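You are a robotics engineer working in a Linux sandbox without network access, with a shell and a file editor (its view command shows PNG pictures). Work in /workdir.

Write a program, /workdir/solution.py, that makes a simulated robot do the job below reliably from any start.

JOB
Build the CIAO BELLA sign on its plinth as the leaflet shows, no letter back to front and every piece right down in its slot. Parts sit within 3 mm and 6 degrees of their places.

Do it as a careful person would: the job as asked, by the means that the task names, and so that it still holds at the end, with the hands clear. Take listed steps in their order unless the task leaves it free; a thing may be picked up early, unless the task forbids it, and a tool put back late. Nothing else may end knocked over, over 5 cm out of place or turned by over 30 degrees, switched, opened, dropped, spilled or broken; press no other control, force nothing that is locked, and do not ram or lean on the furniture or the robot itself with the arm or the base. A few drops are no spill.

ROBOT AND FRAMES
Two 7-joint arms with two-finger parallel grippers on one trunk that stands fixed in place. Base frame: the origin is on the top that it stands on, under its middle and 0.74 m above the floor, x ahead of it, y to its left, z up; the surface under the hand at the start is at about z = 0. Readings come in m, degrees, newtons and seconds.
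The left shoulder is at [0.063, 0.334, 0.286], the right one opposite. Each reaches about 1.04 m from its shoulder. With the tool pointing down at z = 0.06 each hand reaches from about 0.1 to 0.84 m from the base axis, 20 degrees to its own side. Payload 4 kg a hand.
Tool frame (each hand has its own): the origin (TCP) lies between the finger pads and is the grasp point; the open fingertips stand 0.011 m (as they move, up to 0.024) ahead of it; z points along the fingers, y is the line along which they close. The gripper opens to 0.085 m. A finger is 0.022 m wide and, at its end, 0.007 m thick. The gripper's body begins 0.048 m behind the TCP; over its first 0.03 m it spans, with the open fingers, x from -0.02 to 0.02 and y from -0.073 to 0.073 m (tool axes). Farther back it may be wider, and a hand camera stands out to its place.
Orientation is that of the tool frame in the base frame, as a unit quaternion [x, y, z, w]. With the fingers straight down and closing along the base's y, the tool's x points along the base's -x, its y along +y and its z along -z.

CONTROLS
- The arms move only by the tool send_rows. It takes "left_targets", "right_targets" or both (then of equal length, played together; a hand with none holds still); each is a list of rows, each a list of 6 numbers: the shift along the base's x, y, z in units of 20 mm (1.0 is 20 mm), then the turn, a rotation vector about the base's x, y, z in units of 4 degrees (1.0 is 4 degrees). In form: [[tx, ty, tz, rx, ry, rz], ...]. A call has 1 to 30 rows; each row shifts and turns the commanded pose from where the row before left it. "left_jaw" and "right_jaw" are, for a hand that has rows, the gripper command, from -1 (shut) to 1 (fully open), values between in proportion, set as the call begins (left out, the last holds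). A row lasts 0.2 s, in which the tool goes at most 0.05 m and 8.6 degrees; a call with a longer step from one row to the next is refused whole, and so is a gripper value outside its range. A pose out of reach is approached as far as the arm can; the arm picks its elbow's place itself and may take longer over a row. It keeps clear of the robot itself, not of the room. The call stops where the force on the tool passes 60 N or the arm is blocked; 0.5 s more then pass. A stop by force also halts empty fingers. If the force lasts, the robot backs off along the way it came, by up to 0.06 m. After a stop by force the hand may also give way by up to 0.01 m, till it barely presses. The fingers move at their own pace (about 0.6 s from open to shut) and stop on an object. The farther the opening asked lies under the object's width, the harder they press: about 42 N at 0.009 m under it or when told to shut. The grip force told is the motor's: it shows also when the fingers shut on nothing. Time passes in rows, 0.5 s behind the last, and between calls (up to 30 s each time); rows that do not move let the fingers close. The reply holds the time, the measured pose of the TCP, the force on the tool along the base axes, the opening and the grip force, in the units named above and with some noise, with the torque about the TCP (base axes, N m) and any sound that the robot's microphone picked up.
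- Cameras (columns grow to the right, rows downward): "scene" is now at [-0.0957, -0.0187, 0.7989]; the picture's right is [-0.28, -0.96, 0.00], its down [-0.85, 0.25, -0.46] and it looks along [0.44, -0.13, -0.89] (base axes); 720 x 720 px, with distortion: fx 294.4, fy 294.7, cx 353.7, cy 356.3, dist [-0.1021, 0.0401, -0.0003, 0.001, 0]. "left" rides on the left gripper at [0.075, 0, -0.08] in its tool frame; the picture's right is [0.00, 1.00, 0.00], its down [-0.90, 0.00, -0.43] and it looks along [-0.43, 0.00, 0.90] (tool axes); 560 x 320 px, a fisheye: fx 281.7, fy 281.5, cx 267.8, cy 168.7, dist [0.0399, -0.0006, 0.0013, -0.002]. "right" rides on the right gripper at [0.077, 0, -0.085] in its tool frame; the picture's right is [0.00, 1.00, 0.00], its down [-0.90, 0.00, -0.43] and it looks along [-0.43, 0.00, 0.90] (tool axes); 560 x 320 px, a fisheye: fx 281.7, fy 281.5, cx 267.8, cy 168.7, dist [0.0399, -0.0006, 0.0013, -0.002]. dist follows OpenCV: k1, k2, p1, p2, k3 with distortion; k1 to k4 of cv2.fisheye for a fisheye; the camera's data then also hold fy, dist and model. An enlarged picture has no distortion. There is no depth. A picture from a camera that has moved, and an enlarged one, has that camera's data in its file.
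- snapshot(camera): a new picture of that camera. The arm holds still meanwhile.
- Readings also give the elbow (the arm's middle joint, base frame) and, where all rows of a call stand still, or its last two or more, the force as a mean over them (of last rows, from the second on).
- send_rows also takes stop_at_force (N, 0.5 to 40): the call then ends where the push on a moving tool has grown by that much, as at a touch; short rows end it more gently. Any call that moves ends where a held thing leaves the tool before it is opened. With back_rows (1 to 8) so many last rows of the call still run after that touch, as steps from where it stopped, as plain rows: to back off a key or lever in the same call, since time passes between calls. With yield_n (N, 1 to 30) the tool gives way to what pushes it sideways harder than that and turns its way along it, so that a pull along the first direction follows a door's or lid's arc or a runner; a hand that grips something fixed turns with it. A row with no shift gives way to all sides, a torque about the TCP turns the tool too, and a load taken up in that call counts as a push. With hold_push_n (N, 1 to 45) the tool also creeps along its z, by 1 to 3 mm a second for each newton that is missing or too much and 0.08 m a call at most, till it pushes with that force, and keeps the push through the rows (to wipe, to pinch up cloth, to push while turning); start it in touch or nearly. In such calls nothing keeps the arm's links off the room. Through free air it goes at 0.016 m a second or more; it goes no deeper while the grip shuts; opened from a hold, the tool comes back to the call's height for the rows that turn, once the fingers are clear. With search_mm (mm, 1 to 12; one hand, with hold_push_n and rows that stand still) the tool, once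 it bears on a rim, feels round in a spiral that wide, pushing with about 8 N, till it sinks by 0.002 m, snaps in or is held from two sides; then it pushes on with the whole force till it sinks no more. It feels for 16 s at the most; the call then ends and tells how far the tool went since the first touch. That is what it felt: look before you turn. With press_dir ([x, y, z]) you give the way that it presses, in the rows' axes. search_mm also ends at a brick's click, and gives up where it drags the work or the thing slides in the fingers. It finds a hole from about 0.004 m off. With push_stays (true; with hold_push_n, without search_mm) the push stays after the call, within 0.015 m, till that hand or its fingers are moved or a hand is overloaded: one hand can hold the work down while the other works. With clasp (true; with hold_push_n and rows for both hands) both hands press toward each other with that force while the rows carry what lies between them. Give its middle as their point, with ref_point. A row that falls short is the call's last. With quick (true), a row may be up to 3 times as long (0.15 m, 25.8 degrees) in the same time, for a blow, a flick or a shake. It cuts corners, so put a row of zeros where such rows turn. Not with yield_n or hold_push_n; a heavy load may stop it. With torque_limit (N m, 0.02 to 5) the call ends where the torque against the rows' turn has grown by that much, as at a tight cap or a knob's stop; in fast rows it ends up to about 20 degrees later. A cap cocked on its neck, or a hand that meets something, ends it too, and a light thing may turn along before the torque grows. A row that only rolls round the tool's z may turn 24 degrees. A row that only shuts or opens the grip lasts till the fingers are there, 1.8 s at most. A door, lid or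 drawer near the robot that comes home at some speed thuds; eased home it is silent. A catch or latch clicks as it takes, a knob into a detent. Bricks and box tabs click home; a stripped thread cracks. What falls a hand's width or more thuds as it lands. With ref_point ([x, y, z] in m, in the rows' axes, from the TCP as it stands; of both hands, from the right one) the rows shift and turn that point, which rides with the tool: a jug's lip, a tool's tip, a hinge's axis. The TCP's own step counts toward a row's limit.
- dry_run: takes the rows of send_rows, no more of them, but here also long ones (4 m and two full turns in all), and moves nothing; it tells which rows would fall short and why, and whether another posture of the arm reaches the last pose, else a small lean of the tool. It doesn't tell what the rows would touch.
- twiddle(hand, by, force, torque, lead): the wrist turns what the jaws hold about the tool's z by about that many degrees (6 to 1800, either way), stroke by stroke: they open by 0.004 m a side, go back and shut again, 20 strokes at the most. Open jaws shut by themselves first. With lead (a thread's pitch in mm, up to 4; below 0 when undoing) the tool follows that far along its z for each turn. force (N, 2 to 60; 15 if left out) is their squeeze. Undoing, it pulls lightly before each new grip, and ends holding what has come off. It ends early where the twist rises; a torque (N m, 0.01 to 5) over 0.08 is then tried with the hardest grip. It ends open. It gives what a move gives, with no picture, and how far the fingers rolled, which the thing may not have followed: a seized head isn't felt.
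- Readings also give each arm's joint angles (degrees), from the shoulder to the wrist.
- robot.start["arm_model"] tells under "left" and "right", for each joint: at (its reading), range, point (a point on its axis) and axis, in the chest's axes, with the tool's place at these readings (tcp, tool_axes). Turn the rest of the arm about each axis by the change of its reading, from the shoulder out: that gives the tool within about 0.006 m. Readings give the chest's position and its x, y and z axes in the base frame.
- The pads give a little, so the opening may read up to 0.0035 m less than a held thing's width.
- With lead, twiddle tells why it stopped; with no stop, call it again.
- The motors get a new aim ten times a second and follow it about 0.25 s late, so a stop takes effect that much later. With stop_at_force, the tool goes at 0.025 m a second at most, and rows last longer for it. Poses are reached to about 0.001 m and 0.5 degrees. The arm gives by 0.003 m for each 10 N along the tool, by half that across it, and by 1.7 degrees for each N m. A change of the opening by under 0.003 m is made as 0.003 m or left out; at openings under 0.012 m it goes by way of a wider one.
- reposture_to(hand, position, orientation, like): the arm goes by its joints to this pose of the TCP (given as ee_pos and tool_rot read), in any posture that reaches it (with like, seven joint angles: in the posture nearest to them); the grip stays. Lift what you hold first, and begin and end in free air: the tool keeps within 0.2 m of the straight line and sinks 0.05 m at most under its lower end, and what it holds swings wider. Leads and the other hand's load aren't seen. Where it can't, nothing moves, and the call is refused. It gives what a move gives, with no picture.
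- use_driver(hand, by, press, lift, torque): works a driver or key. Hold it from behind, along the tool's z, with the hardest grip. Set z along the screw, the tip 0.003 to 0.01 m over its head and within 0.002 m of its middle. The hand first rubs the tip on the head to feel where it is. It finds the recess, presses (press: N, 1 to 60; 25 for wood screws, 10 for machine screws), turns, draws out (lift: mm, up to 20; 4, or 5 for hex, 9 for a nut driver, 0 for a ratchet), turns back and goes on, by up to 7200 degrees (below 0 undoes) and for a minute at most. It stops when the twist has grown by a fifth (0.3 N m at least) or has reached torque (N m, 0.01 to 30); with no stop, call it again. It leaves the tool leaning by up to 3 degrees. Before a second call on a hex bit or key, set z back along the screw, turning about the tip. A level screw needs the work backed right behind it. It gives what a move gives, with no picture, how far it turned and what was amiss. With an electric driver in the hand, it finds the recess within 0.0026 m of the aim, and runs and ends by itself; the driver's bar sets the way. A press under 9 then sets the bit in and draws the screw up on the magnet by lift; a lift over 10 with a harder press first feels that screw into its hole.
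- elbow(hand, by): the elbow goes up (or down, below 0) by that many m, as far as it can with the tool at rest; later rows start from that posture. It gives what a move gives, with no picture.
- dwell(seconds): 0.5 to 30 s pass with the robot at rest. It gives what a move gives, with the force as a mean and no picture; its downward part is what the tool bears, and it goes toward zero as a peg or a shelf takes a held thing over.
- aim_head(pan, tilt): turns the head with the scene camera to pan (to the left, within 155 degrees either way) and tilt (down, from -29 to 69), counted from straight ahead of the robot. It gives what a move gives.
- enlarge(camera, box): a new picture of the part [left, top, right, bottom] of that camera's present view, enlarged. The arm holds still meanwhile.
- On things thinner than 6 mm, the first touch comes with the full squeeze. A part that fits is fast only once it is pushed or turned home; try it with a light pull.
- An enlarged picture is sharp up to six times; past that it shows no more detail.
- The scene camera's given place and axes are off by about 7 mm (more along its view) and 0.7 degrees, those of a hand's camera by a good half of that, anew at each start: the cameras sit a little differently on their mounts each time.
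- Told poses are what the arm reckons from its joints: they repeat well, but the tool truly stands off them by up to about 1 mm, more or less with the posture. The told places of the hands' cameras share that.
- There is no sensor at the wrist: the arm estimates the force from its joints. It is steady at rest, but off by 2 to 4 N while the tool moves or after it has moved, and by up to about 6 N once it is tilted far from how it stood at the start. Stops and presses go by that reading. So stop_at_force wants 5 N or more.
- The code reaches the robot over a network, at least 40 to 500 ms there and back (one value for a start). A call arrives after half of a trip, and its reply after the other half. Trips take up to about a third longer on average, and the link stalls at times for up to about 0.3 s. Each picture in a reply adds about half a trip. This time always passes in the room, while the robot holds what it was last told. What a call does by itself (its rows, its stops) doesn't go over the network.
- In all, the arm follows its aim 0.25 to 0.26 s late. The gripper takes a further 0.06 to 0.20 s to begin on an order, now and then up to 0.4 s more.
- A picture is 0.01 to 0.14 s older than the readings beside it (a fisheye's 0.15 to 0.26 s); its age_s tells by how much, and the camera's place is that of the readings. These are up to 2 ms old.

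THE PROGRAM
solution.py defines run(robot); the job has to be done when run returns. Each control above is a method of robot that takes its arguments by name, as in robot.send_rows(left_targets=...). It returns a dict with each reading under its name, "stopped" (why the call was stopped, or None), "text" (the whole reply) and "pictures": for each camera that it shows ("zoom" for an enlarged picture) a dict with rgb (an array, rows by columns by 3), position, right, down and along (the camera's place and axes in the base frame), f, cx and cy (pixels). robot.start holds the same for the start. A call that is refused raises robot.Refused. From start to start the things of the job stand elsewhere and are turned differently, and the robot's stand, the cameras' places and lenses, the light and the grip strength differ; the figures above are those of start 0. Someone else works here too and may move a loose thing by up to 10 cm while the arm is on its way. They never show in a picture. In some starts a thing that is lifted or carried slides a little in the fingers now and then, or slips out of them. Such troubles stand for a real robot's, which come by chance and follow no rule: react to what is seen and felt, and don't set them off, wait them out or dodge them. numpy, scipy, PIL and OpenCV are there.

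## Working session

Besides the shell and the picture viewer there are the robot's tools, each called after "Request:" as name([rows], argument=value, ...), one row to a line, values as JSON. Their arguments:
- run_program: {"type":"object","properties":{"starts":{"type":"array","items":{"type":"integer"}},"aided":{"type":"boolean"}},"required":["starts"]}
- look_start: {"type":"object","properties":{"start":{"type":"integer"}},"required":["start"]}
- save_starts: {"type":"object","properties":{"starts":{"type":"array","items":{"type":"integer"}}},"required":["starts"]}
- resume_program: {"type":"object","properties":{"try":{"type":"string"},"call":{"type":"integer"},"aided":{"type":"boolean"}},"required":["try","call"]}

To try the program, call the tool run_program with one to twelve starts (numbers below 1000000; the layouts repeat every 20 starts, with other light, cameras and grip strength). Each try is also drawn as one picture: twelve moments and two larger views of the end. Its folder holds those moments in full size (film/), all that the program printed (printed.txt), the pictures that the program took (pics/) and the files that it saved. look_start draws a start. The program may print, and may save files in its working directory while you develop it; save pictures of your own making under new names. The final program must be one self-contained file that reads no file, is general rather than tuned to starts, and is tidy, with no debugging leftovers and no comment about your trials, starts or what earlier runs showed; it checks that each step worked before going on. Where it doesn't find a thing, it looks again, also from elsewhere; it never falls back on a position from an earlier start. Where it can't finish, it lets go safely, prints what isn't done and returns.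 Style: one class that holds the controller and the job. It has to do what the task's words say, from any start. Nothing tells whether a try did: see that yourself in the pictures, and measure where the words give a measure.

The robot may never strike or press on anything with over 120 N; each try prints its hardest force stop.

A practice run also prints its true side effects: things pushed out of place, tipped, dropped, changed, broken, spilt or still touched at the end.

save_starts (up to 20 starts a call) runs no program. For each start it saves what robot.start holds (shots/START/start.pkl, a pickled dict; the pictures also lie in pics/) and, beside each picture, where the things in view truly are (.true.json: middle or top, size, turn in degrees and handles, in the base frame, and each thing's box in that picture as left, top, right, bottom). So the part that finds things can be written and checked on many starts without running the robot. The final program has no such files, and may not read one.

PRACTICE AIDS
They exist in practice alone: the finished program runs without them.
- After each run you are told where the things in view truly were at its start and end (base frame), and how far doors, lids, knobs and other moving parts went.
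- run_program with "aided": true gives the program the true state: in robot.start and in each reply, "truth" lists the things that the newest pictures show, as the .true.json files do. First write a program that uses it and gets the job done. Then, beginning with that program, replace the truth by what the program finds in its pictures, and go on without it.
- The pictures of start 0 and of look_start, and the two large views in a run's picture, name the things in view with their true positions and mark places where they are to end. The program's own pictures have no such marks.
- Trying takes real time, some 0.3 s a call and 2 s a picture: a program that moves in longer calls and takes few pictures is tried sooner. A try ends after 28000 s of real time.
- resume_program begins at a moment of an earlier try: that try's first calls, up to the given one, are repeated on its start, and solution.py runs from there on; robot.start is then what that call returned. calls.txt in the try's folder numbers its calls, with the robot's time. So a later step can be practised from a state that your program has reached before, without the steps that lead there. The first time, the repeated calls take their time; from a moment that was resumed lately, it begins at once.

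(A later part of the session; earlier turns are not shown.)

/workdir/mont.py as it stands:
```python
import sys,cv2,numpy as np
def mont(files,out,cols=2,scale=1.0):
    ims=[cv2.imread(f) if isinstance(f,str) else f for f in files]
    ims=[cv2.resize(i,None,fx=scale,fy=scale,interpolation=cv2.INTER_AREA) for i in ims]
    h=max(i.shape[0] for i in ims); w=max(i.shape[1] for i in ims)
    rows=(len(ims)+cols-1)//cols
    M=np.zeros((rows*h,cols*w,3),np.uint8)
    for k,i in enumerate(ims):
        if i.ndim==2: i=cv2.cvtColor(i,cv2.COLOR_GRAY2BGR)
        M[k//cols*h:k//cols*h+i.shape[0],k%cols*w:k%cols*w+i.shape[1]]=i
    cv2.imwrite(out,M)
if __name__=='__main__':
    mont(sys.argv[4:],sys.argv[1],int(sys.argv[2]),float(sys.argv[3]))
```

```bash
cd /workdir; cat src/f_job.py; cat dev/harness.py; cat dev/off.py
```

```text
    # Handling a piece.

    def sight_loose(self, hand, piece):
        """Measures a loose piece with a hand's camera, and makes sure that it is still there."""
        view = self.look(hand, ball(middle_of(piece), 0.065))
        spreads = [error((6, 6, 2), (0.5, 0.5, 6))] * is_level(piece.pose) + [error(6, 8)]
        self.refit([view], piece, [on_ground(piece.model, piece.pose, each) for each in spreads])
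        if piece.doubt > LOST_DOUBT:
            self.forget(piece)
            self.scan(self.look(hand))
            self.lose(piece, "is not where it was")

    def sight_plinth(self, views, slot):
        """Measures where the plinth is from a hand over a slot. Returns whether it is about where
        it was; if not, it is sought anew."""
        plinth, (close, far) = self.plinth, views
        before = plinth.pose
        expect(plinth, estimate(before, error((3, 3, 1), (0.2, 0.2, 1)), slot_pose(*slot)))
        expect(far.error, estimate(IDENTITY, error(2, 0.1)))
        self.fit([close], [plinth], [plinth], (6, 4, 3, 2))
        self.fit([far], [plinth], [far.error], (4, 3, 2))
        if max(self.agreement(view, plinth) for view in views) > 0.7:
            self.carry_along()
            return True
        self.find_plinth(self.overview())
        return False

    def sight_held(self, slot=None):
        """Measures how the held piece sits in the fingers, in which it may have slid, and over a
        slot also where the plinth is. Returns whether the plinth is where it was."""
        piece, hand = self.held, self.held.hand
        around = ball(middle_of(piece), 0.055)
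        if slot:
            around = np.vstack([around, ball(self.seat(slot)[:3, 3], 0.06)])
        views = [self.look(camera, around) for camera in (hand, "scene")[:1 + bool(slot)]]
        if slot and not self.sight_plinth(views, slot):
            return False
        self.refit(views, piece, slid_guesses(self.tool(hand), piece.grip))
        if slot:
            things = [piece, self.plinth]
            self.fit(views, things, things + [views[1].error], (2, 1.5, 1))
        piece.grip = inv(self.tool(hand)) @ piece.pose
        require(piece.doubt < LOST_DOUBT, f"the {piece.kind} sits amiss in the fingers")
        return True

    def approach(self, plan):
        """Brings a hand over its grasp. Returns whether it is there and can go down to it."""
        pose = plan.piece.pose @ plan.grasp.pose
        goal = self.posture(plan.hand, backed(pose, APPROACH))
        return (goal is not None and self.send(plan.hand, goal, plan.grasp.width + SPARE)
                and self.in_reach(plan.hand, [pose]))

    def take(self, plan):
        """Grips a piece and lifts it."""
        hand, piece, grasp = plan.hand, plan.piece, plan.grasp
        self.sight_loose(hand, piece)
        low = piece.pose @ grasp.pose
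        require(self.clearance(hand, low, grasp.width + SPARE, self.obstacles(hand, piece)) > 0,
                f"there is no room for the fingers at the {piece.kind}")
        self.slide(hand, backed(low, APPROACH))
        if self.slide(hand, low, stop_at_force=10):
            self.lose(piece, "is out of the fingers' reach, for they met something")
        self.sight_loose(hand, piece)
        distance, angle = apart(low, piece.pose @ grasp.pose)
        require(distance < 0.005 and angle < 8, f"the {piece.kind} has moved")
        self.follow(hand, [piece.pose @ grasp.pose] * 2)
        self.stay(hand, 0)
        if abs(self.opening(hand) - grasp.width + 0.001) > 0.004:
            self.lose(piece, "is not between the fingers as it should be")
        self.held, piece.hand, piece.grasp, piece.grip = piece, hand, grasp, inv(grasp.pose)
        lift = [backed(self.aim[hand], z * MM) for z in (3, 9, 18, 30, 50, 75, 96)]
        require(not self.follow(hand, lift), f"the {piece.kind} does not come along")

    def carry(self, pose):
        """Takes the held piece to high over a pose."""
        piece = self.held
        goal = self.posture(piece.hand, backed(pose @ inv(piece.grip), ARRIVAL))
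        require(goal is not None and self.travel(piece.hand, goal),
                f"there is no clear way for the {piece.kind}")

    def let_go(self, hand):
        """Opens the fingers a little and rises."""
        self.held = None
        self.stay(hand, self.opening(hand) + SPARE + 0.001)
        self.slide(hand, backed(self.aim[hand], APPROACH), 0.015)

    def line_up(self, slot, over):
        """Brings the held piece to just over its slot. Returns whether it is there, in line."""
        piece, hand = self.held, self.held.hand
        opening, obstacles = piece.grasp.width + SPARE, self.obstacles(hand, piece)
        for _ in range(3):
            require(self.clearance(hand, over(0), opening, obstacles) > -0.001,
                    f"there is no room for the fingers at the {piece.kind}'s slot")
            high = over(max(self.aim[hand][2, 3] - over(0)[2, 3], HOVER))
            stopped = self.follow(hand, line(self.aim[hand], high) + line(high, over(HOVER), 0.02))
            require(not stopped, f"the {piece.kind} met something on its way down")
            if not self.sight_held(slot):
                return False
            distance, angle = apart(self.tool(hand), over(HOVER))
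            if distance < 0.003 and angle < 2:
                break
        return not self.slide(hand, over(TAB + 0.003), 0.01)

    def push_home(self, slot, over):
        """Lowers the held piece into its slot, feeling round for that if need be, and presses it
        down. Returns whether it is seen to be seated; if not, it is drawn out again."""
        piece, hand = self.held, self.held.hand
        self.slide(hand, over(-0.002), 0.004, stop_at_force=6)
        if self.tool(hand)[2, 3] - over(0)[2, 3] > 0.003:
            self.stay(hand, hold_push_n=12, press_dir=[0, 0, -1], search_mm=3)
        else:
            self.stay(hand, hold_push_n=10, press_dir=[0, 0, -1])
        if self.sight_held(slot) and self.is_seated(piece, slot):
            return True
        self.slide(hand, shift(z=HOVER) @ self.aim[hand], 0.01)
        return False

    def insert(self, plan):
        """Sets the held piece right down into its slot."""
        piece, slot = self.held, plan.slot
        seat = inv(self.plinth.pose) @ plan.pose

        def over(height):
            return shift(z=height) @ self.plinth.pose @ seat @ inv(piece.grip)

        for _ in range(3):
            self.carry(self.plinth.pose @ seat)
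            if self.sight_held(slot) and self.line_up(slot, over) and self.push_home(slot, over):
                piece.slot = slot
                self.let_go(piece.hand)
                return
        raise RuntimeError(f"the {piece.kind} does not go into its slot")

    def set_down(self, plan):
        """Puts the held piece down on the table."""
        piece, hand = self.held, self.held.hand
        self.carry(plan.pose)
        self.sight_held()
        for _ in range(3):
            low = rested(piece.model, plan.pose) @ inv(piece.grip)
            if self.aim[hand][2, 3] > low[2, 3] + 0.03:
                self.follow(hand, line(self.aim[hand], backed(low, ARRIVAL))
                            + line(backed(low, ARRIVAL), backed(low, 0.025), 0.025))
            touched = self.slide(hand, shift(z=-0.005) @ low, 0.004, stop_at_force=7)
            self.sight_held()
            if touched and moved(piece.pose, piece.model.hull)[:, 2].min() < 0.004:
                break
        piece.pose = rested(piece.model, piece.pose)
        self.let_go(hand)

    def put_aside(self):
        """Stands the held piece on the table, or else puts it there as it is held."""
        piece = self.held
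        self.slide(piece.hand, backed(self.aim[piece.hand], 0.03), 0.01)
        grasp = SimpleNamespace(pose=inv(piece.grip), width=piece.grasp.width)
        hold = [SimpleNamespace(cost=0, hand=piece.hand, grasp=grasp, pose=piece.pose)]
        plans = (self.parkings(piece, hold, [IDENTITY])
                 or self.parkings(piece, hold, [frame((0, 0, 0), piece.pose[:3, :3])]))
        require(plans, f"there is no free place for the {piece.kind}")
        self.set_down(min(plans, key=lambda plan: plan.cost))

    def lower_blindly(self):
        """Lowers the held piece onto whatever is under it."""
        piece, hand = self.held, self.held.hand
        floor = rested(piece.model, piece.pose, -0.005) @ inv(piece.grip)
        self.slide(hand, floor, 0.005, stop_at_force=7)
        self.forget(piece)
        self.let_go(hand)

    def free_hands(self):
        """Puts down what is held, and takes the hands up out of tight places."""
        for way in (self.put_aside, self.lower_blindly):
            with suppress(RuntimeError, self.robot.Refused):
                if self.held:
                    way()
        for hand in HANDS:
            with suppress(RuntimeError, self.robot.Refused):
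                if self.aim[hand][2, 3] < 0.18:
                    self.let_go(hand)

    # The job.

    def get_ready(self):
        """Clears the view, and learns the lie of the table and how the cameras sit."""
        self.robot.aim_head(pan=0, tilt=65)
        for hand in HANDS:
            self.slide(hand, shift(z=max(0, 0.35 - self.aim[hand][2, 3])) @ self.aim[hand])
        for hand in HANDS:
            self.rest(hand)
        self.survey()
        self.calibrate()
        self.take_stock(KINDS)

    def move_piece(self, kind, slot):
        """Takes a piece of a kind into a slot, or a stage nearer to it. Of two, one that has
        fallen or stands on the plinth goes first, for it may be in the way."""
        def rank(plan):
            astray = lean(plan.piece.pose) > 10 or plan.piece.pose[2, 3] > STEPS["low"][2]
            return not astray, plan.cost

        self.take_stock([kind])
        if self.is_filled(slot) or not self.loose(kind):
            return
        plans = sorted((plan for piece in self.loose(kind) for plan in self.plans(piece, slot)),
                       key=rank)
        plan = next(filter(self.approach, plans), None)
        require(plan, f"no hand can get at the {kind}")
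        self.take(plan)
        if plan.slot:
            self.insert(plan)
        else:
            self.set_down(plan)

    def check_sign(self):
        """Looks closely at the sign, and counts as loose any piece that is not right down."""
        self.scan(self.survey())
        view = self.register(self.plinth_view())
        for piece in self.pieces:
            if piece.slot:
                guess = estimate(self.seat(piece.slot), error((0.3, 0.3, 3), (0.5, 2, 0.5)))
                self.refit([view], piece, [guess])
                if piece.doubt > LOST_DOUBT or not self.is_seated(piece, piece.slot, 0.003):
                    piece.slot = None

    def attempt(self, step, *arguments):
        """Does a step, and frees the hands if it goes wrong. Returns whether it went well."""
        try:
            step(*arguments)
        except (RuntimeError, self.robot.Refused) as trouble:
            print(f"Setback: {trouble}.")
            self.free_hands()
            return False
        return True

    def fill(self, kind, slot):
        """Tries to fill a slot for as long as there is a piece for it, up to a limit."""
        for _ in range(8):
            if self.is_filled(slot):
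                return
            if self.attempt(self.move_piece, kind, slot) and not self.loose(kind):
                return

    def build(self):
        ready, checked = any(self.attempt(self.get_ready) for _ in range(3)), False
        for _ in range(2 * ready):
            for kind, slot in LEAFLET_ORDER:
                self.fill(kind, slot)
            checked = self.attempt(self.check_sign)
            if checked and all(self.is_filled(slot) for _, slot in LEAFLET_ORDER):
                print("The sign is built.")
                return
        for hand in HANDS:
            self.attempt(self.rest, hand)
        if not checked:
            print("Not done: the last look at the sign.")
        for kind, (step, index) in LEAFLET_ORDER:
            if not self.is_filled((step, index)):
                print(f"Not done: the {kind} is not in slot {index + 1} of the {step} step.")


def run(robot):
    SignBuilder(robot).build()


# ---------------------------------------------------------------- development harness
import pickle as _pk, time as _time, os as _os, functools as _ft, traceback as _tb, random as _rnd
np.set_printoptions(precision=3, suppress=True, linewidth=170)
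_os.makedirs('dbg', exist_ok=True)
_S = SimpleNamespace(b=None, n=0, t0=_time.time(), calls=0, cpu0=_time.process_time(), views=[], rgb={}, truth=None, limit=4000)
_print = print; _LOG = open('log.txt', 'w')
def _log(*a): _print('[%d %.0fs]' % (_S.calls, _S.b.state.get('clock', 0)), *a, flush=True, file=_LOG)
def print(*a): _log(*a); _print(*a, flush=True)
def _p(pose): return '(%.1f %.1f %.1f h%.1f l%.1f)' % (*(pose[:3, 3] * 1e3), heading(pose), lean(pose))
def _pc(p): return '%s%s %s d%.2f s%.2f' % (p.kind, '' if p.sure else '?', _p(p.pose), getattr(p, 'doubt', -1), getattr(p, 'shown', -1))
class _Abort(Exception): pass
class _Robot:
    def __init__(s, r): s._r = r; s.start = r.start; s.Refused = r.Refused
    def __getattr__(s, name):
        def call(**k):
            _S.calls += 1
            if _S.b and _S.b.state['clock'] > _S.limit: raise _Abort('time limit of the harness')
            try: r = getattr(s._r, name)(**k)
            except s.Refused as e: _log('REFUSED', name, e); raise
            if name == 'dry_run' and 'fall short' in r['text']: _log('dry', r['text'][:260])
            if r.get('stopped') and 'changed by as much' not in r['stopped']: _log('stop:', r['stopped'][:110])
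            if 'truth' in r: _S.truth = r['truth']
            return r
        return call
def _dump(b, tag, **more):
    _S.n += 1
    d = {k: v for k, v in vars(b).items() if k not in ('robot', 'skins', 'models', 'arms')}
    d['state'] = {k: v for k, v in b.state.items() if k != 'pictures'}
    d['lens'] = {c: {k: v for k, v in l.items() if k != 'rgb'} for c, l in b.lens.items()}
    models = {id(m): s for s, m in b.models.items()}
    class P(_pk.Pickler):
        def persistent_id(s, o):
            if id(o) in models: return ('model', models[id(o)])
            if isinstance(o, np.ndarray) and o.ndim == 3 and id(o) in _S.rgb: return ('rgb', _S.rgb[id(o)][0])
            for v in _S.views:
                if o is v.grey: return ('grey', _S.rgb[id(v.rgb)][0])
    with open('dbg/%03d_%s.pkl' % (_S.n, tag), 'wb') as f: P(f).dump((d, more))
def _wrap(name):
    def deco(f):
        old = getattr(SignBuilder, name)
        setattr(SignBuilder, name, lambda self, *a, **k: f(self, _ft.partial(old, self, *a, **k), *a, **k))
    return deco
@_wrap('look')
def _(b, go, *a, **k):
    v = go(); v.call = _S.calls; name = 'v%03d' % _S.calls
    cv2.imwrite('dbg/%s.png' % name, v.rgb[..., ::-1].round().astype(np.uint8))
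    _S.rgb[id(v.rgb)] = (name, v.rgb); _S.views = _S.views[-8:] + [v]
    for key in [k for k in _S.rgb if not any(id(w.rgb) == k for w in _S.views)]: del _S.rgb[key]
    _dump(b, 'look%03d' % _S.calls, view=v, truth=_S.truth)
    return v
@_wrap('recognise')
def _(b, go, view, spot, kinds, att):
    r = sorted(go(), key=lambda p: p.doubt)
    if r and (r[0].doubt > CLEAR_DOUBT or att != 'upright'): _log('  rec', att, view.camera, view.call, spot, ' | '.join('%s h%.0f l%.0f d%.2f' % (p.kind, heading(p.pose), lean(p.pose), p.doubt) for p in r[:3]))
    return r
@_wrap('identify')
def _(b, go, view, *a):
    old = list(b.pieces); go(); new = [p for p in b.pieces if not any(p is o for o in old)]
    _log('  +', view.camera, *[_pc(p) + ' %s' % (p.slot or '',) for p in new])
    if new and not (new[0].sure and lean(new[0].pose) < 3): _dump(b, 'ident', piece=new[0], views=[view], args=a)
@_wrap('forget')
def _(b, go, p):
    if p is not None: _log('  forget', _pc(p))
    go()
@_wrap('anywhere')
def _(b, go, view, pairs, *a):
    r = go(); _S.any = getattr(_S, 'any', []) + ['%s %.2f' % (_p(r[0]), r[1])]; return r
@_wrap('survey')
def _(b, go):
    _S.any = []
    try: return go()
    finally: _log('survey', *_S.any)
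@_wrap('inspect')
def _(b, go, target, *a):
    _log('inspect', target); return go()
@_wrap('calibrate')
def _(b, go):
    _log('table', b.table, 'plinth', _p(b.plinth.pose)); go()
    _log('calibrated', _p(b.plinth.pose), *['%s %s' % (c, (to_twist(e.pose) * 1e3).round(1)) for c, e in b.camera_error.items()])
    V = _S.views[-8:]; _log('   ', *['%s %.2f' % (v.camera[0], b.agreement(v, b.plinth)) for v in V]); _dump(b, 'cal', views=V)
@_wrap('plans')
def _(b, go, piece, slot):
    t = _time.process_time(); r = go()
    if not r or _time.process_time() - t > 4: _log('plans', len(r), 'cpu %.0f' % (_time.process_time() - t), _pc(piece)); _dump(b, 'plans', piece=piece, slot=slot, views=_S.views[-1:])
    return r
@_wrap('has_way')
def _(b, go, plan):
    r = go()
    if not r: _log('no way', plan.hand)
    return r
@_wrap('approach')
def _(b, go, plan):
    r = go(); _log('APPROACH', r, _pc(plan.piece), plan.hand, 'lean %.0f w%.0f cost %.1f' % (180 - lean(plan.piece.pose @ plan.grasp.pose), plan.grasp.width * 1e3, plan.cost), plan.slot or _p(plan.pose), b.joints(plan.hand).round()); return r
@_wrap('travel')
def _(b, go, hand, goal, *a):
    r = go()
    if not r: _log('travel failed', hand, goal.round(), b.joints(hand).round(), _p(b.tool(hand))); _dump(b, 'travel', hand=hand, goal=goal, views=_S.views[-1:])
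    return r
@_wrap('reposture')
def _(b, go, hand, goal):
    q = b.joints(hand); r = go(); _log('reposture', hand, r, q.round(), '->', goal.round()); return r
@_wrap('sight_loose')
def _(b, go, hand, piece):
    old = piece.pose
    try: go()
    finally: _log('  loose', _pc(piece), 'moved', (to_twist(inv(old) @ piece.pose)[:3] * 1e3).round(1)); _dump(b, 'loose', piece=piece, views=_S.views[-1:], old=old)
@_wrap('sight_held')
def _(b, go, slot=None):
    piece = b.held; hand = piece.hand; old = piece.grip; pl = b.plinth.pose
    try: return go()
    finally:
        d = to_twist(inv(old) @ inv(b.tool(hand)) @ piece.pose); t = ''
        if slot:
            t = 'in slot %s plinth moved %s agree %s' % (_p(inv(b.seat(slot)) @ piece.pose), (to_twist(inv(pl @ slot_pose(*slot)) @ b.seat(slot))[:3] * 1e3).round(1), np.round([b.agreement(v, b.plinth) for v in _S.views[-2:]], 2))
        _log('  held d%.2f slid' % getattr(piece, 'doubt', -1), (d[:3] * 1e3).round(1), np.degrees(d[3:]).round(1), t); _dump(b, 'held', piece=piece, views=_S.views[-1 - bool(slot):], slot=slot, hand=hand, old=old)
@_wrap('follow')
def _(b, go, hand, path, opening=None, **o):
    t = b.state['clock']; r = go()
    if (o and (r or 'hold_push_n' in o or o['stop_at_force'] != 10)) or opening == 0: _log('  follow', *o.values(), 'STOP' * bool(r), 'off', ((b.tool(hand) - path[-1])[:3, 3] * 1e3).round(1), 'F', b.state[hand + '_ft_force'], 'w', b.opening(hand), b.state[hand + '_finger_force'], '%.1fs' % (b.state['clock'] - t))
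    return r
@_wrap('check_sign')
def _(b, go):
    go(); slots = {s for _, s in LEAFLET_ORDER}
    for p in b.pieces:
        s = min(slots, key=lambda s: apart(b.seat(s), p.pose)[0]); _log('  check', p.kind, p.slot, _p(inv(b.seat(s)) @ p.pose), 'd%.2f s%.2f' % (p.doubt, p.shown))
    _dump(b, 'check', views=_S.views[-1:])
def experiment(b): b.build()
def run(robot):
    b = _S.b = SignBuilder(_Robot(robot))
    try: experiment(b)
    except Exception: _log(_tb.format_exc()); print(_tb.format_exc()[-330:])
    print('real %.0f s, cpu %.0f s' % (_time.time() - _S.t0, _time.process_time() - _S.cpu0))
import sys,pickle,json,time
sys.path[:0]=['/workdir','/workdir/dev']
from sol import *
from mont import mont
np.set_printoptions(precision=3,suppress=True,linewidth=160)
class Fake:
    class Refused(Exception): pass
    def __init__(s,start): s.start=start
    def dry_run(s,**k): return {'text':'every row is in reach'}
def builder(n): return SignBuilder(Fake(pickle.load(open(f'/workdir/shots/{n%20}/start.pkl','rb'))))
def truth(n):
    T={}
    for c in ['scene','left','right']:
        for t in json.load(open(f'/workdir/shots/{n%20}/pics/000_{c}.true.json'))['things']: T[(t['name'],tuple(t['centre']))]=t
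    return list(T.values())
def kind_of(t):
    w=t['name'].split()
    return 'yellow lemon' if 'lemon' in w else f'{w[0]} {w[1].upper()}' if w[-1]=='letter' else None
def true_pieces(b,T):
    out=[]
    for t in T:
        k=kind_of(t)
        if k:
            pose=shift(*t['centre'][:2],t['foot_top_z'][0]+TAB)@turn('z',t['yaw'])
            if t['centre'][2]<.012: pose=shift(*t['centre'][:2],.009)@turn('z',t['yaw'])@turn('x',-90)@shift(z=-.0205)
            out.append(SimpleNamespace(**vars(estimate(pose,error((3,3,1),(.3,.3,3)))),kind=k,colour=k.split()[0],model=b.models[k.split()[1]],slot=None,sure=True))
    return out
def as_view(p,camera=None):
    return SimpleNamespace(camera=camera or p['cam'],told=told_pose(p),error=estimate(np.eye(4),error(.4,.06)),f=p['f'],centre=np.array([p['cx'],p['cy']]),solids=[box(np.eye(4),(5,5,5),(6,6,6))],rgb=cv2.GaussianBlur(p['rgb'].astype(np.float32),(0,0),.8),grey=np.ones(p['rgb'].shape[:2]))
def load_png(f,camera):
    p=json.load(open(f[:-4]+'.json')); p['rgb']=cv2.imread(f)[...,::-1]; return as_view(p,camera)
def overlay(b,view,things,text='',zoom=1):
    im=np.ascontiguousarray(view.rgb[...,::-1]).clip(0,255).astype(np.uint8)
    im=cv2.resize(im,None,fx=zoom,fy=zoom,interpolation=cv2.INTER_CUBIC)
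    for th in things:
        m=b.match_edges(view,th,1.2*MM)
        if not len(m.point): continue
        miss=np.sum(moved(inv(b.eye(view))@th.pose,m.point)*m.plane,axis=1)
        for u,f,e in zip(b.project(view,moved(th.pose,m.point)),m.found,miss):
            cv2.circle(im,tuple(int(v) for v in np.rint(((u+.5)*zoom-.5)*8)),10,(0,0,255) if not f else (0,255,0) if abs(e)<.3*MM+.3*m.pixel else (0,255,255),-1,cv2.LINE_AA,3)
    for i,t in enumerate(text.split('\n')): cv2.putText(im,t,(5,20+20*i),0,.6,(255,255,255),2)
    return im
def true_world(n):
    b=builder(n); T=truth(n)
    pl=[t for t in T if 'plinth' in t['name']][0]
    b.plinth=SimpleNamespace(**vars(estimate(shift(*pl['centre'][:2])@turn('z',pl['yaw']),error((10,10,1),(.3,.3,3)))),model=plinth_model(),colour='white')
    lf=[t for t in T if 'leaflet' in t['name']][0]
    b.leaflet=shift(*lf['centre'][:2])@turn('z',lf['yaw'])@shift(y=-.0965)
    x,y=pl['centre'][:2]
    b.table=SimpleNamespace(far=x+.457,left=y+.63,right=y-.63)
    b.pieces=true_pieces(b,T)
    b.holders=[shift(*t['centre'][:2])@turn('z',t['yaw']) for t in T if 'holder' in t['name']]
    return b

def load(f):
    import os,re
    n=int(re.search(r'start(\d+)',f).group(1)); b=builder(n)
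    class U(pickle.Unpickler):
        def persistent_load(s,pid):
            if pid[0]=='model': return b.models[pid[1]]
            rgb=cv2.imread(os.path.dirname(f)+'/'+pid[1]+'.png')[...,::-1].astype(np.float32)
            return rgb if pid[0]=='rgb' else grown((rgb.min(axis=2) > 0.7 * rgb.max(axis=2) - 6).astype(np.uint8), 1)
    d,more=U(open(f,'rb')).load(); vars(b).update(d)
    return b,SimpleNamespace(**more)
```

```bash
cd /workdir; ls runs/013_start6/dbg | grep -n check; grep -n "APPROACH\|Setback" runs/013_start6/log.txt | sed -n 1,200p | grep -v "no hand" | cut -c1-200 | tail -50; cat dev/v.py; cat runs/013_start6/printed.txt | tail -20
```

```text
220:220_check.pkl
891:891_check.pkl
91:[214 369s] APPROACH True pink A (418.9 -350.6 16.1 h120.0 l0.5) d0.06 s0.90 left lean 12 w16 cost 3.8 ('low', 4) [62. 68. -1. 24.  1. 76. -2.]
104:[243 418s] APPROACH True blue C (347.7 71.1 19.5 h75.0 l0.2) d0.08 s0.99 right lean 0 w16 cost 1.0 ('high', 1) [53. 34. -1. 93.  1. 53. 20.]
116:[273 466s] APPROACH True blue I (243.2 -504.7 21.8 h106.6 l0.1) d0.14 s0.78 right lean 0 w16 cost 1.8 ('high', 2) [-34.   9.  12. 135.  -3.  36. 154.]
128:[302 513s] APPROACH True blue A (311.4 222.4 18.2 h74.9 l0.2) d0.09 s0.98 right lean 0 w16 cost 1.8 ('high', 3) [65. 49. -1. 64.  1. 68.  9.]
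140:[331 558s] APPROACH True blue O (292.2 156.1 21.0 h75.1 l0.1) d0.08 s0.99 right lean 0 w16 cost 1.8 ('high', 4) [64. 40. -1. 81.  0. 60. 10.]
153:[359 591s] APPROACH False yellow lemon (67.2 174.2 16.7 h159.9 l0.0) d0.14 s0.83 right lean 0 w16 cost 1.2 ('high', 0) [-32.  -1.  33.  99.   1.  82.  83.]
155:[359 591s] APPROACH False yellow lemon (67.2 174.2 16.7 h159.9 l0.0) d0.14 s0.83 right lean 0 w16 cost 1.2 ('high', 0) [-32.  -1.  33.  99.   1.  82.  83.]
156:[362 625s] APPROACH True yellow lemon (67.2 174.2 16.7 h159.9 l0.0) d0.14 s0.83 right lean 0 w16 cost 1.2 ('high', 0) [  92.   38.    5.   91.   -4.   52. -106.]
168:[391 674s] APPROACH True yellow lemon (83.3 -420.6 17.4 h10.9 l0.1) d0.16 s0.86 right lean 45 w50 cost 6.3 (420.0 -350.0 16.0 h180.0 l0.0) [-77.  38.   2. 129.  -1.  58.   1.]
178:[414 715s] APPROACH True yellow lemon (420.1 -350.2 16.2 h-179.9 l1.0) d0.26 s0.48 right lean 1 w16 cost 1.5 ('high', 5) [  4.  23.  11. 118.  -8.  39.  13.]
316:[485 935s] APPROACH True blue C (287.5 -121.0 98.0 h-89.7 l0.6) d0.09 s0.97 right lean 1 w16 cost 0.6 ('high', 1) [  43.    8.   -1.  116.    0.   56. -134.]
333:[527 1014s] APPROACH True blue I (287.8 -178.9 99.0 h-89.7 l0.3) d0.12 s0.97 right lean 0 w16 cost 0.8 ('high', 2) [  21.    3.  -13.  122.    1.   55. -123.]
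349:[568 1058s] Setback: the blue I does not go into its slot.
355:[586 1099s] APPROACH True blue I (380.3 -70.8 16.2 h-30.1 l0.8) d0.10 s0.73 right lean 1 w16 cost 1.0 ('high', 2) [ 33.  27.  -7. 107.   4.  47. -72.]
368:[619 1136s] Setback: the blue I does not go into its slot.
375:[638 1180s] APPROACH True blue I (140.7 89.5 16.1 h-30.0 l0.5) d0.07 s0.74 right lean 0 w16 cost 1.2 ('high', 2) [  79.   28.    0.  104.    0.   48. -109.]
390:[678 1244s] Setback: the blue I does not go into its slot.
396:[696 1287s] APPROACH True blue I (380.4 -69.2 16.2 h-89.9 l0.7) d0.08 s0.88 right lean 1 w16 cost 1.0 ('high', 2) [  25.   27.  -19.  108.   11.   45. -139.]
416:[745 1351s] Setback: the blue I does not go into its slot.
422:[763 1386s] APPROACH True blue I (380.7 -70.1 16.1 h-30.0 l0.5) d0.07 s0.75 right lean 1 w16 cost 1.0 ('high', 2) [ 31.  27. -10. 107.   5.  46. -74.]
442:[812 1451s] Setback: the blue I does not go into its slot.
449:[830 1493s] APPROACH True blue I (379.2 -70.8 16.1 h-89.8 l0.3) d0.09 s0.88 right lean 0 w16 cost 1.0 ('high', 2) [  34.   27.   -7.  108.    4.   45. -133.]
469:[879 1552s] Setback: the blue I does not go into its slot.
476:[897 1595s] APPROACH True blue I (380.5 -70.2 16.1 h-30.2 l0.4) d0.10 s0.74 right lean 0 w16 cost 1.0 ('high', 2) [ 23.  29. -22. 107.  13.  47. -82.]
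496:[946 1662s] Setback: the blue I does not go into its slot.
502:[964 1698s] APPROACH True blue I (380.4 -69.7 16.1 h-89.5 l0.3) d0.09 s0.89 right lean 0 w16 cost 1.0 ('high', 2) [  25.   28.  -20.  108.   13.   46. -141.]
522:[1013 1752s] Setback: the blue I does not go into its slot.
528:[1031 1790s] APPROACH True blue A (288.1 -236.5 99.6 h-90.1 l0.7) d0.08 s0.99 left lean 1 w16 cost 1.2 ('high', 3) [68. 45. -0. 56. -0. 79. 23.]
547:[1080 1880s] Setback: the blue A does not go into its slot.
553:[1098 1917s] APPROACH True blue A (500.3 169.7 16.2 h-30.1 l1.0) d0.07 s0.87 left lean 1 w16 cost 1.5 ('high', 3) [13. 34. -9. 96.  5. 52.  6.]
572:[1147 2013s] Setback: the blue A does not go into its slot.
578:[1165 2049s] APPROACH True blue A (380.3 -189.8 16.0 h-60.0 l0.2) d0.05 s0.91 right lean 0 w16 cost 1.2 ('high', 3) [ 18.  21.  -8. 119.   4.  40. -88.]
590:[1199 2085s] Setback: the blue A does not go into its slot.
597:[1217 2126s] APPROACH True blue A (419.6 -429.7 16.1 h-120.1 l0.3) d0.04 s0.89 right lean 0 w16 cost 1.3 ('high', 3) [ -6.  23.  13. 115.  -7.  43. -97.]
609:[1246 2176s] APPROACH True blue O (288.0 -294.9 102.3 h-89.5 l4.2) d0.14 s0.99 left lean 4 w16 cost 1.4 ('high', 4) [69. 51. -1. 42. -0. 83. 20.]
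612:[1250 2180s] Setback: the blue O has moved.
616:[1260 2215s] APPROACH True blue O (282.8 -285.2 92.2 h-89.4 l10.0) d0.06 s0.63 left lean 2 w16 cost 1.9 ('high', 4) [70. 54. -1. 39.  1. 86. 19.]
619:[1264 2219s] Setback: the blue O has moved.
622:[1273 2247s] APPROACH True blue O (281.9 -278.6 94.2 h-89.1 l19.1) d0.05 s0.61 right lean 7 w16 cost 2.5 ('high', 4) [-13.  -2. -12. 129.  -9.  56. -82.]
629:[1295 2268s] Setback: the blue O does not go into its slot.
684:[1330 2477s] APPROACH True blue O (376.9 -184.6 24.8 h-56.6 l94.4) d0.30 s0.98 right lean 41 w18 cost 4.7 (393.1 -219.1 25.6 h-86.6 l94.2) [ -4.  38.   0. 112. -39.  61. -27.]
689:[1333 2477s] Setback: the blue O is not where it was.
706:[1349 2574s] APPROACH True blue O (376.7 -184.9 24.9 h-55.6 l94.6) d0.18 s0.97 right lean 40 w18 cost 4.7 (393.3 -219.0 25.6 h-85.6 l94.4) [ -9.  39.  -6. 112. -35.  59. -31.]
711:[1352 2574s] Setback: the blue O is not where it was.
760:[1390 2795s] APPROACH True blue O (376.3 -185.0 24.1 h-55.0 l92.9) d0.24 s0.95 right lean 42 w18 cost 4.7 (393.0 -219.2 25.4 h-85.0 l92.8) [ 15.  42.  29. 113. -51.  74. -13.]
766:[1393 2795s] Setback: the blue O is not where it was.
786:[1410 2912s] APPROACH True blue O (376.4 -184.9 24.5 h-55.6 l94.0) d0.17 s0.97 right lean 41 w18 cost 4.7 (393.1 -219.1 25.5 h-85.6 l93.8) [-11.  39.  -9. 112. -34.  58. -32.]
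792:[1413 2912s] Setback: the blue O is not where it was.
821:[1435 3061s] APPROACH True blue O (377.2 -184.5 25.3 h-56.4 l94.5) d0.30 s0.97 right lean 40 w18 cost 4.7 (393.2 -219.0 25.6 h-86.4 l94.2) [ -3.  38.   2. 113. -40.  61. -26.]
826:[1438 3061s] Setback: the blue O is not where it was.
# v.py RUNDIR n1 n2 ... : overlays of the dumps with those numbers (or call=N: first dumps after that call)
from off import *
import glob,re
d=sys.argv[1]; ims=[]; fs=sorted(glob.glob(d+'/dbg/*.pkl'))
def after(c):
    i=[k for k,f in enumerate(fs) if 'look' in f and int(re.search(r'look(\d+)',f).group(1))<=c][-1]
    return fs[i+1] if i+1<len(fs) and 'look' not in fs[i+1] else fs[i]
for a in sys.argv[2:]:
    f=after(int(a)); b,m=load(f)
    for v in getattr(m,'views',None) or [m.view]:
        th=[m.piece,b.plinth] if hasattr(m,'piece') else b.pieces+[b.plinth]
        ims.append(cv2.resize(overlay(b,v,th,'%s %s'%(v.camera,v.call)),(640,640)))
mont(ims,'pics/a.png',min(len(ims),3 if len(ims)>4 else 2),1 if len(ims)<=4 else .85)
Setback: the blue I does not go into its slot.
Setback: the blue I does not go into its slot.
Setback: the blue I does not go into its slot.
Setback: the blue I does not go into its slot.
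Setback: the blue I does not go into its slot.
Setback: the blue A does not go into its slot.
Setback: the blue A does not go into its slot.
Setback: the blue A does not go into its slot.
Setback: the blue O has moved.
Setback: the blue O has moved.
Setback: the blue O does not go into its slot.
Setback: the blue O is not where it was.
Setback: the blue O is not where it was.
Setback: the blue O is not where it was.
Setback: the blue O is not where it was.
Setback: the blue O is not where it was.
Not done: the pink E is not in slot 2 of the low step.
Not done: the blue I is not in slot 3 of the high step.
Not done: the blue O is not in slot 5 of the high step.
real 6005 s, cpu 1599 s
```

```bash
cd /workdir; for s in 1 12 3; do echo == $s; grep -n "check\|Setback" runs/013_start$s/log.txt | cut -c1-160; done
```

```text
== 1
200:[453 878s]   check pink L ('low', 2) (0.0 0.0 1.5 h-0.2 l0.1) d0.09 s0.97
201:[453 878s]   check pink L ('low', 3) (0.1 0.0 2.2 h-0.0 l0.2) d0.10 s0.96
202:[453 878s]   check pink A ('low', 4) (0.1 0.0 1.0 h-0.1 l0.3) d0.05 s0.96
203:[453 878s]   check pink E ('low', 1) (0.2 -0.0 0.5 h-0.2 l0.7) d0.09 s0.98
204:[453 878s]   check pink B ('low', 0) (-0.1 -0.0 0.6 h0.0 l0.5) d0.09 s0.98
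205:[453 878s]   check blue C ('high', 1) (0.2 0.1 -0.3 h0.0 l0.4) d0.10 s0.98
206:[453 878s]   check blue I ('high', 2) (-0.1 0.0 -0.5 h0.1 l0.4) d0.11 s0.98
207:[453 878s]   check blue O ('high', 4) (0.1 -0.0 0.0 h0.0 l0.4) d0.08 s0.98
208:[453 878s]   check blue A ('high', 3) (0.2 0.1 1.2 h0.3 l0.5) d0.08 s0.96
209:[453 878s]   check yellow lemon ('high', 0) (0.1 0.1 0.2 h0.3 l0.2) d0.14 s0.88
210:[453 878s]   check yellow lemon ('high', 5) (-0.0 0.0 1.3 h0.0 l0.5) d0.17 s0.85
== 12
104:[242 395s] Setback: the pink A does not go into its slot.
217:[509 870s]   check pink L ('low', 2) (0.1 -0.0 0.1 h0.0 l0.4) d0.12 s0.99
218:[509 870s]   check pink E ('low', 1) (0.1 -0.0 0.4 h0.1 l0.2) d0.10 s1.00
219:[509 870s]   check pink A ('low', 4) (0.0 0.1 0.4 h0.1 l0.2) d0.06 s0.99
220:[509 870s]   check pink L ('low', 3) (-0.0 -0.0 1.0 h0.2 l0.1) d0.12 s0.99
221:[509 870s]   check pink B ('low', 0) (-0.0 -0.0 0.0 h-0.1 l0.3) d0.07 s1.00
222:[509 870s]   check blue C ('high', 1) (-0.2 0.0 0.9 h-0.3 l0.3) d0.11 s0.98
223:[509 870s]   check blue O ('high', 4) (-0.1 0.0 0.8 h0.0 l0.1) d0.06 s0.98
224:[509 870s]   check blue A ('high', 3) (0.2 0.0 1.1 h0.2 l0.4) d0.08 s0.95
225:[509 870s]   check blue I ('high', 2) (-0.2 0.0 -0.1 h0.1 l0.3) d0.11 s0.99
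226:[509 870s]   check yellow lemon ('high', 0) (0.2 0.1 0.5 h0.4 l0.7) d0.11 s0.94
227:[509 870s]   check yellow lemon ('high', 5) (0.1 0.0 1.4 h0.2 l0.4) d0.10 s0.93
== 3
138:[326 581s] Setback: the yellow lemon has moved.
163:[389 688s]   check pink A ('low', 4) (0.0 0.1 0.8 h-0.2 l0.6) d0.05 s0.96
164:[389 688s]   check pink L ('low', 3) (-0.5 0.3 0.9 h-0.3 l0.6) d0.12 s0.95
165:[389 688s]   check pink B ('low', 0) (0.2 0.0 0.5 h-0.1 l0.3) d0.11 s0.97
166:[389 688s]   check pink L ('low', 2) (-0.4 0.2 0.5 h-0.1 l0.3) d0.10 s0.95
167:[389 688s]   check pink E ('low', 1) (-0.3 0.0 0.2 h0.0 l0.1) d0.07 s0.97
168:[389 688s]   check blue I ('high', 2) (-0.1 0.1 -0.5 h-0.1 l0.4) d0.11 s0.97
169:[389 688s]   check blue C ('high', 1) (0.1 0.1 0.7 h0.1 l0.6) d0.10 s0.98
170:[389 688s]   check blue O ('high', 4) (-0.0 0.0 -0.2 h-0.2 l0.3) d0.08 s0.98
171:[389 688s]   check blue A ('high', 3) (-0.1 0.1 1.1 h-0.2 l0.6) d0.07 s0.99
172:[389 688s]   check yellow lemon ('high', 5) (-0.1 0.1 0.7 h0.1 l0.2) d0.12 s0.82
173:[389 688s]   check yellow lemon ('high', 0) (0.2 -0.0 0.9 h0.4 l0.5) d0.08 s0.90
```

```bash
cd /workdir; PYTHONPATH=dev python dev/v.py runs/013_start6 448 428 447 440; sed -n 316,350p runs/013_start6/log.txt | cut -c1-230
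```

```text
[485 935s] APPROACH True blue C (287.5 -121.0 98.0 h-89.7 l0.6) d0.09 s0.97 right lean 1 w16 cost 0.6 ('high', 1) [  43.    8.   -1.  116.    0.   56. -134.]
[486 935s]   loose blue C (288.2 -121.7 93.1 h-89.9 l0.2) d0.08 s0.86 moved [ 0.7  0.6 -4.9]
[489 940s]   loose blue C (288.0 -121.1 92.2 h-89.6 l0.4) d0.06 s0.61 moved [-0.6 -0.2 -0.9]
[491 942s]   follow  off [-0.4 -0.2 -0.4] F [-2.5, 0.6, 0.9] w 0.0159 35.9 1.6s
[496 946s]   held d0.13 slid [0.6 0.8 1. ] [-0.  -1.  -0.1] in slot (2.6 -0.1 96.7 h-0.2 l0.8) plinth moved [-2.8  1.6  0.2] agree [1.   0.49]
[499 948s]   held d0.17 slid [0.7 0.3 1.1] [-0.1 -0.6 -0.2] in slot (0.3 -0.4 46.4 h0.3 l0.7) plinth moved [0.4 0.4 0.1] agree [0.7  0.59]
[501 951s]   follow 6 STOP off [ 0.3  0.1 17.6] F [-0.2, 0.6, -1.2] w 0.0159 35.9 1.2s
[502 969s]   follow 12 [0, 0, -1] 3  off [ -3.1   1.4 -14.4] F [6.1, -0.5, 8.4] w 0.0159 35.7 18.0s
[504 969s]   held d0.17 slid [-0.3  0.1  0.6] [0.  0.4 0.1] in slot (0.2 -0.4 2.7 h-0.7 l2.4) plinth moved [-0.3 -0.5 -0.6] agree [0.79 0.44]
[509 974s]   held d0.14 slid [-0.4  0.3 -1.9] [ 0.3 -0.2  0.2] in slot (-0.9 0.6 93.5 h0.1 l0.2) plinth moved [ 0.5 -0.5  0.2] agree [0.94 0.44]
[512 977s]   held d0.12 slid [ 0.5 -0.7  0.4] [-0.1 -0.2 -0. ] in slot (0.2 -0.1 46.1 h0.3 l0.1) plinth moved [-0.4 -0.1  0.2] agree [0.92 0.43]
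[514 982s]   follow 6 STOP off [ 0.4 -0.1  3.2] F [0.3, 0.6, 1.0] w 0.0159 35.3 1.9s
[515 983s]   follow 10 [0, 0, -1]  off [ 0.1  0.7 -0.5] F [-1.4, -0.1, 8.9] w 0.0159 36.1 1.2s
[517 983s]   held d0.19 slid [0.  0.4 0.7] [ 0.1 -0.4  0.1] in slot (0.0 0.2 2.5 h0.3 l0.9) plinth moved [-0.2  0.6 -1. ] agree [0.8  0.33]
[522 1000s] reposture right True [  14.   -6.   74.  100.    6.   82. -106.] -> [ -65.    0.    0.   98.    0.   82. -100.]
[523 1000s] survey (257.0 -203.0 0.0 h-92.0 l0.0) 0.47 (482.0 -164.0 0.0 h-84.0 l0.0) 0.84 (326.0 148.0 0.0 h76.0 l0.0) 0.87 (298.0 -560.0 0.0 h104.0 l0.0) 0.77
[526 1014s] reposture right True [   0.    4.  -34.  122.    3.   55. -126.] -> [  33.    2.    0.  123.   -0.   55. -123.]
[527 1014s] APPROACH True blue I (287.8 -178.9 99.0 h-89.7 l0.3) d0.12 s0.97 right lean 0 w16 cost 0.8 ('high', 2) [  21.    3.  -13.  122.    1.   55. -123.]
[528 1014s]   loose blue I (288.2 -181.1 92.6 h-90.2 l0.1) d0.08 s0.77 moved [ 2.2  0.5 -6.4]
[531 1019s]   loose blue I (288.1 -179.7 89.7 h-89.8 l0.0) d0.07 s0.51 moved [-1.4 -0.1 -2.9]
[533 1022s]   follow  off [-0.8  0.   0.1] F [-0.4, 0.6, 1.6] w 0.0159 35.8 1.6s
[538 1025s]   held d0.12 slid [1.4 0.8 2.5] [-0.1 -0.2  0.2] in slot (0.1 -0.4 98.5 h-0.1 l0.1) plinth moved [ 1.1  1.2 -0.4] agree [1.   0.35]
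[541 1028s]   held d0.13 slid [ 0.2  0.3 -0.2] [ 0.1 -0.  -0. ] in slot (-0.2 -0.4 46.3 h-0.1 l0.1) plinth moved [ 0.4  0.5 -0.5] agree [0.83 0.36]
[543 1033s]   follow 6 STOP off [-0.1  0.1  2.8] F [0.8, 1.2, 0.8] w 0.0159 36.1 2.0s
[544 1034s]   follow 10 [0, 0, -1]  off [0.1 0.1 0. ] F [-0.7, 0.1, 8.8] w 0.0159 35.6 1.2s
[546 1034s]   held d0.16 slid [2.4 0.7 1.9] [ 0.4 -0.4 -0.1] in slot (2.2 0.6 4.3 h0.0 l0.6) plinth moved [ 0.   0.1 -1.6] agree [0.79 0.41]
[551 1038s]   held d0.08 slid [-3.5 -0.8 -3.5] [-0.4  0.2 -0. ] in slot (-2.0 0.2 89.5 h-0.2 l0.5) plinth moved [-1.3 -0.6  1.2] agree [0.98 0.35]
[554 1041s]   held d0.19 slid [ 1.  -0.2  1.3] [-0.   0.   0.1] in slot (-0.1 -1.3 45.5 h0.0 l0.2) plinth moved [ 1.2  0.2 -0.2] agree [0.82 0.34]
[556 1050s]   follow 6 STOP off [-0.1 -0.1  3.2] F [1.2, 0.8, 2.1] w 0.0159 35.9 1.9s
[557 1051s]   follow 10 [0, 0, -1]  off [0.1 0.1 0. ] F [-0.2, 0.0, 9.9] w 0.0159 36.0 1.2s
[559 1051s]   held d0.16 slid [2.2 0.8 2.3] [ 0.4 -0.2 -0. ] in slot (2.5 0.3 4.9 h0.0 l0.6) plinth moved [ 0.   0.4 -1.4] agree [0.79 0.42]
[564 1055s]   held d0.11 slid [-2.4 -0.6 -3.1] [-0.3  0.1  0.1] in slot (-2.2 0.9 89.2 h-0.0 l0.4) plinth moved [-0.  -0.6  1.4] agree [1.   0.35]
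[568 1058s]   held d0.11 slid [-0.  0. -0.] [ 0. -0. -0.] in slot (0.5 0.8 42.6 h0.4 l0.6) plinth moved [-1.1 -0.8  1.5] agree [0.16 0.54]
[568 1058s] Setback: the blue I does not go into its slot.
[572 1067s]   held d0.09 slid [0.6 0.6 1.2] [-0.   0.4  0. ] Traceback (most recent call last):
  File "/workdir/dev/v.py", line 2, in <module>
    from off import *
  File "/workdir/dev/off.py", line 3, in <module>
    from sol import *
  File "/workdir/dev/sol.py", line 11, in <module>
    import cv2
ModuleNotFoundError: No module named 'cv2'
```

View /workdir/pics/a.png

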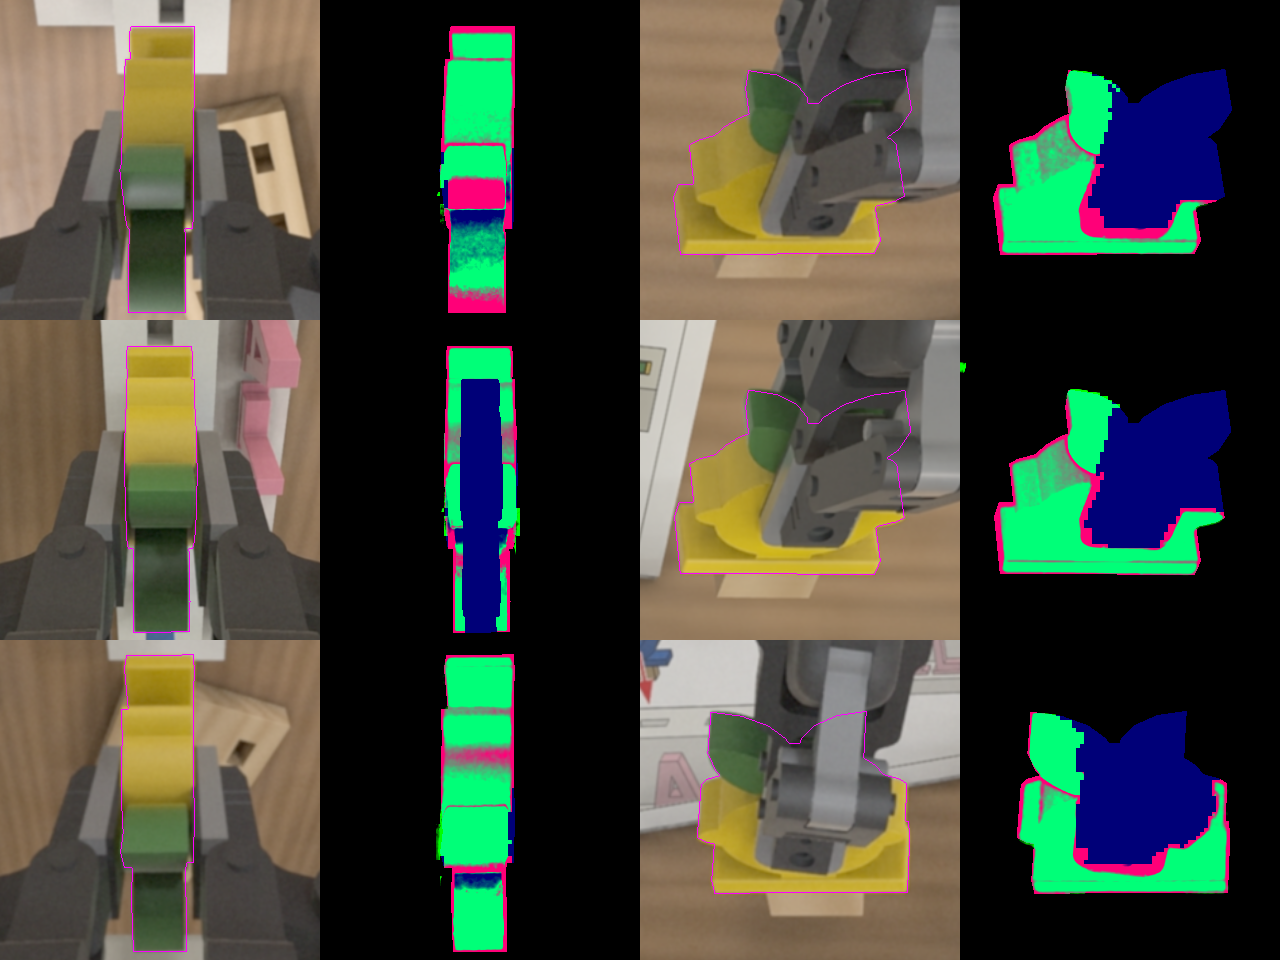

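```bash
cd /workdir; python dev/v.py runs/013_start6 448 546 440
```

```text
(no output)
```

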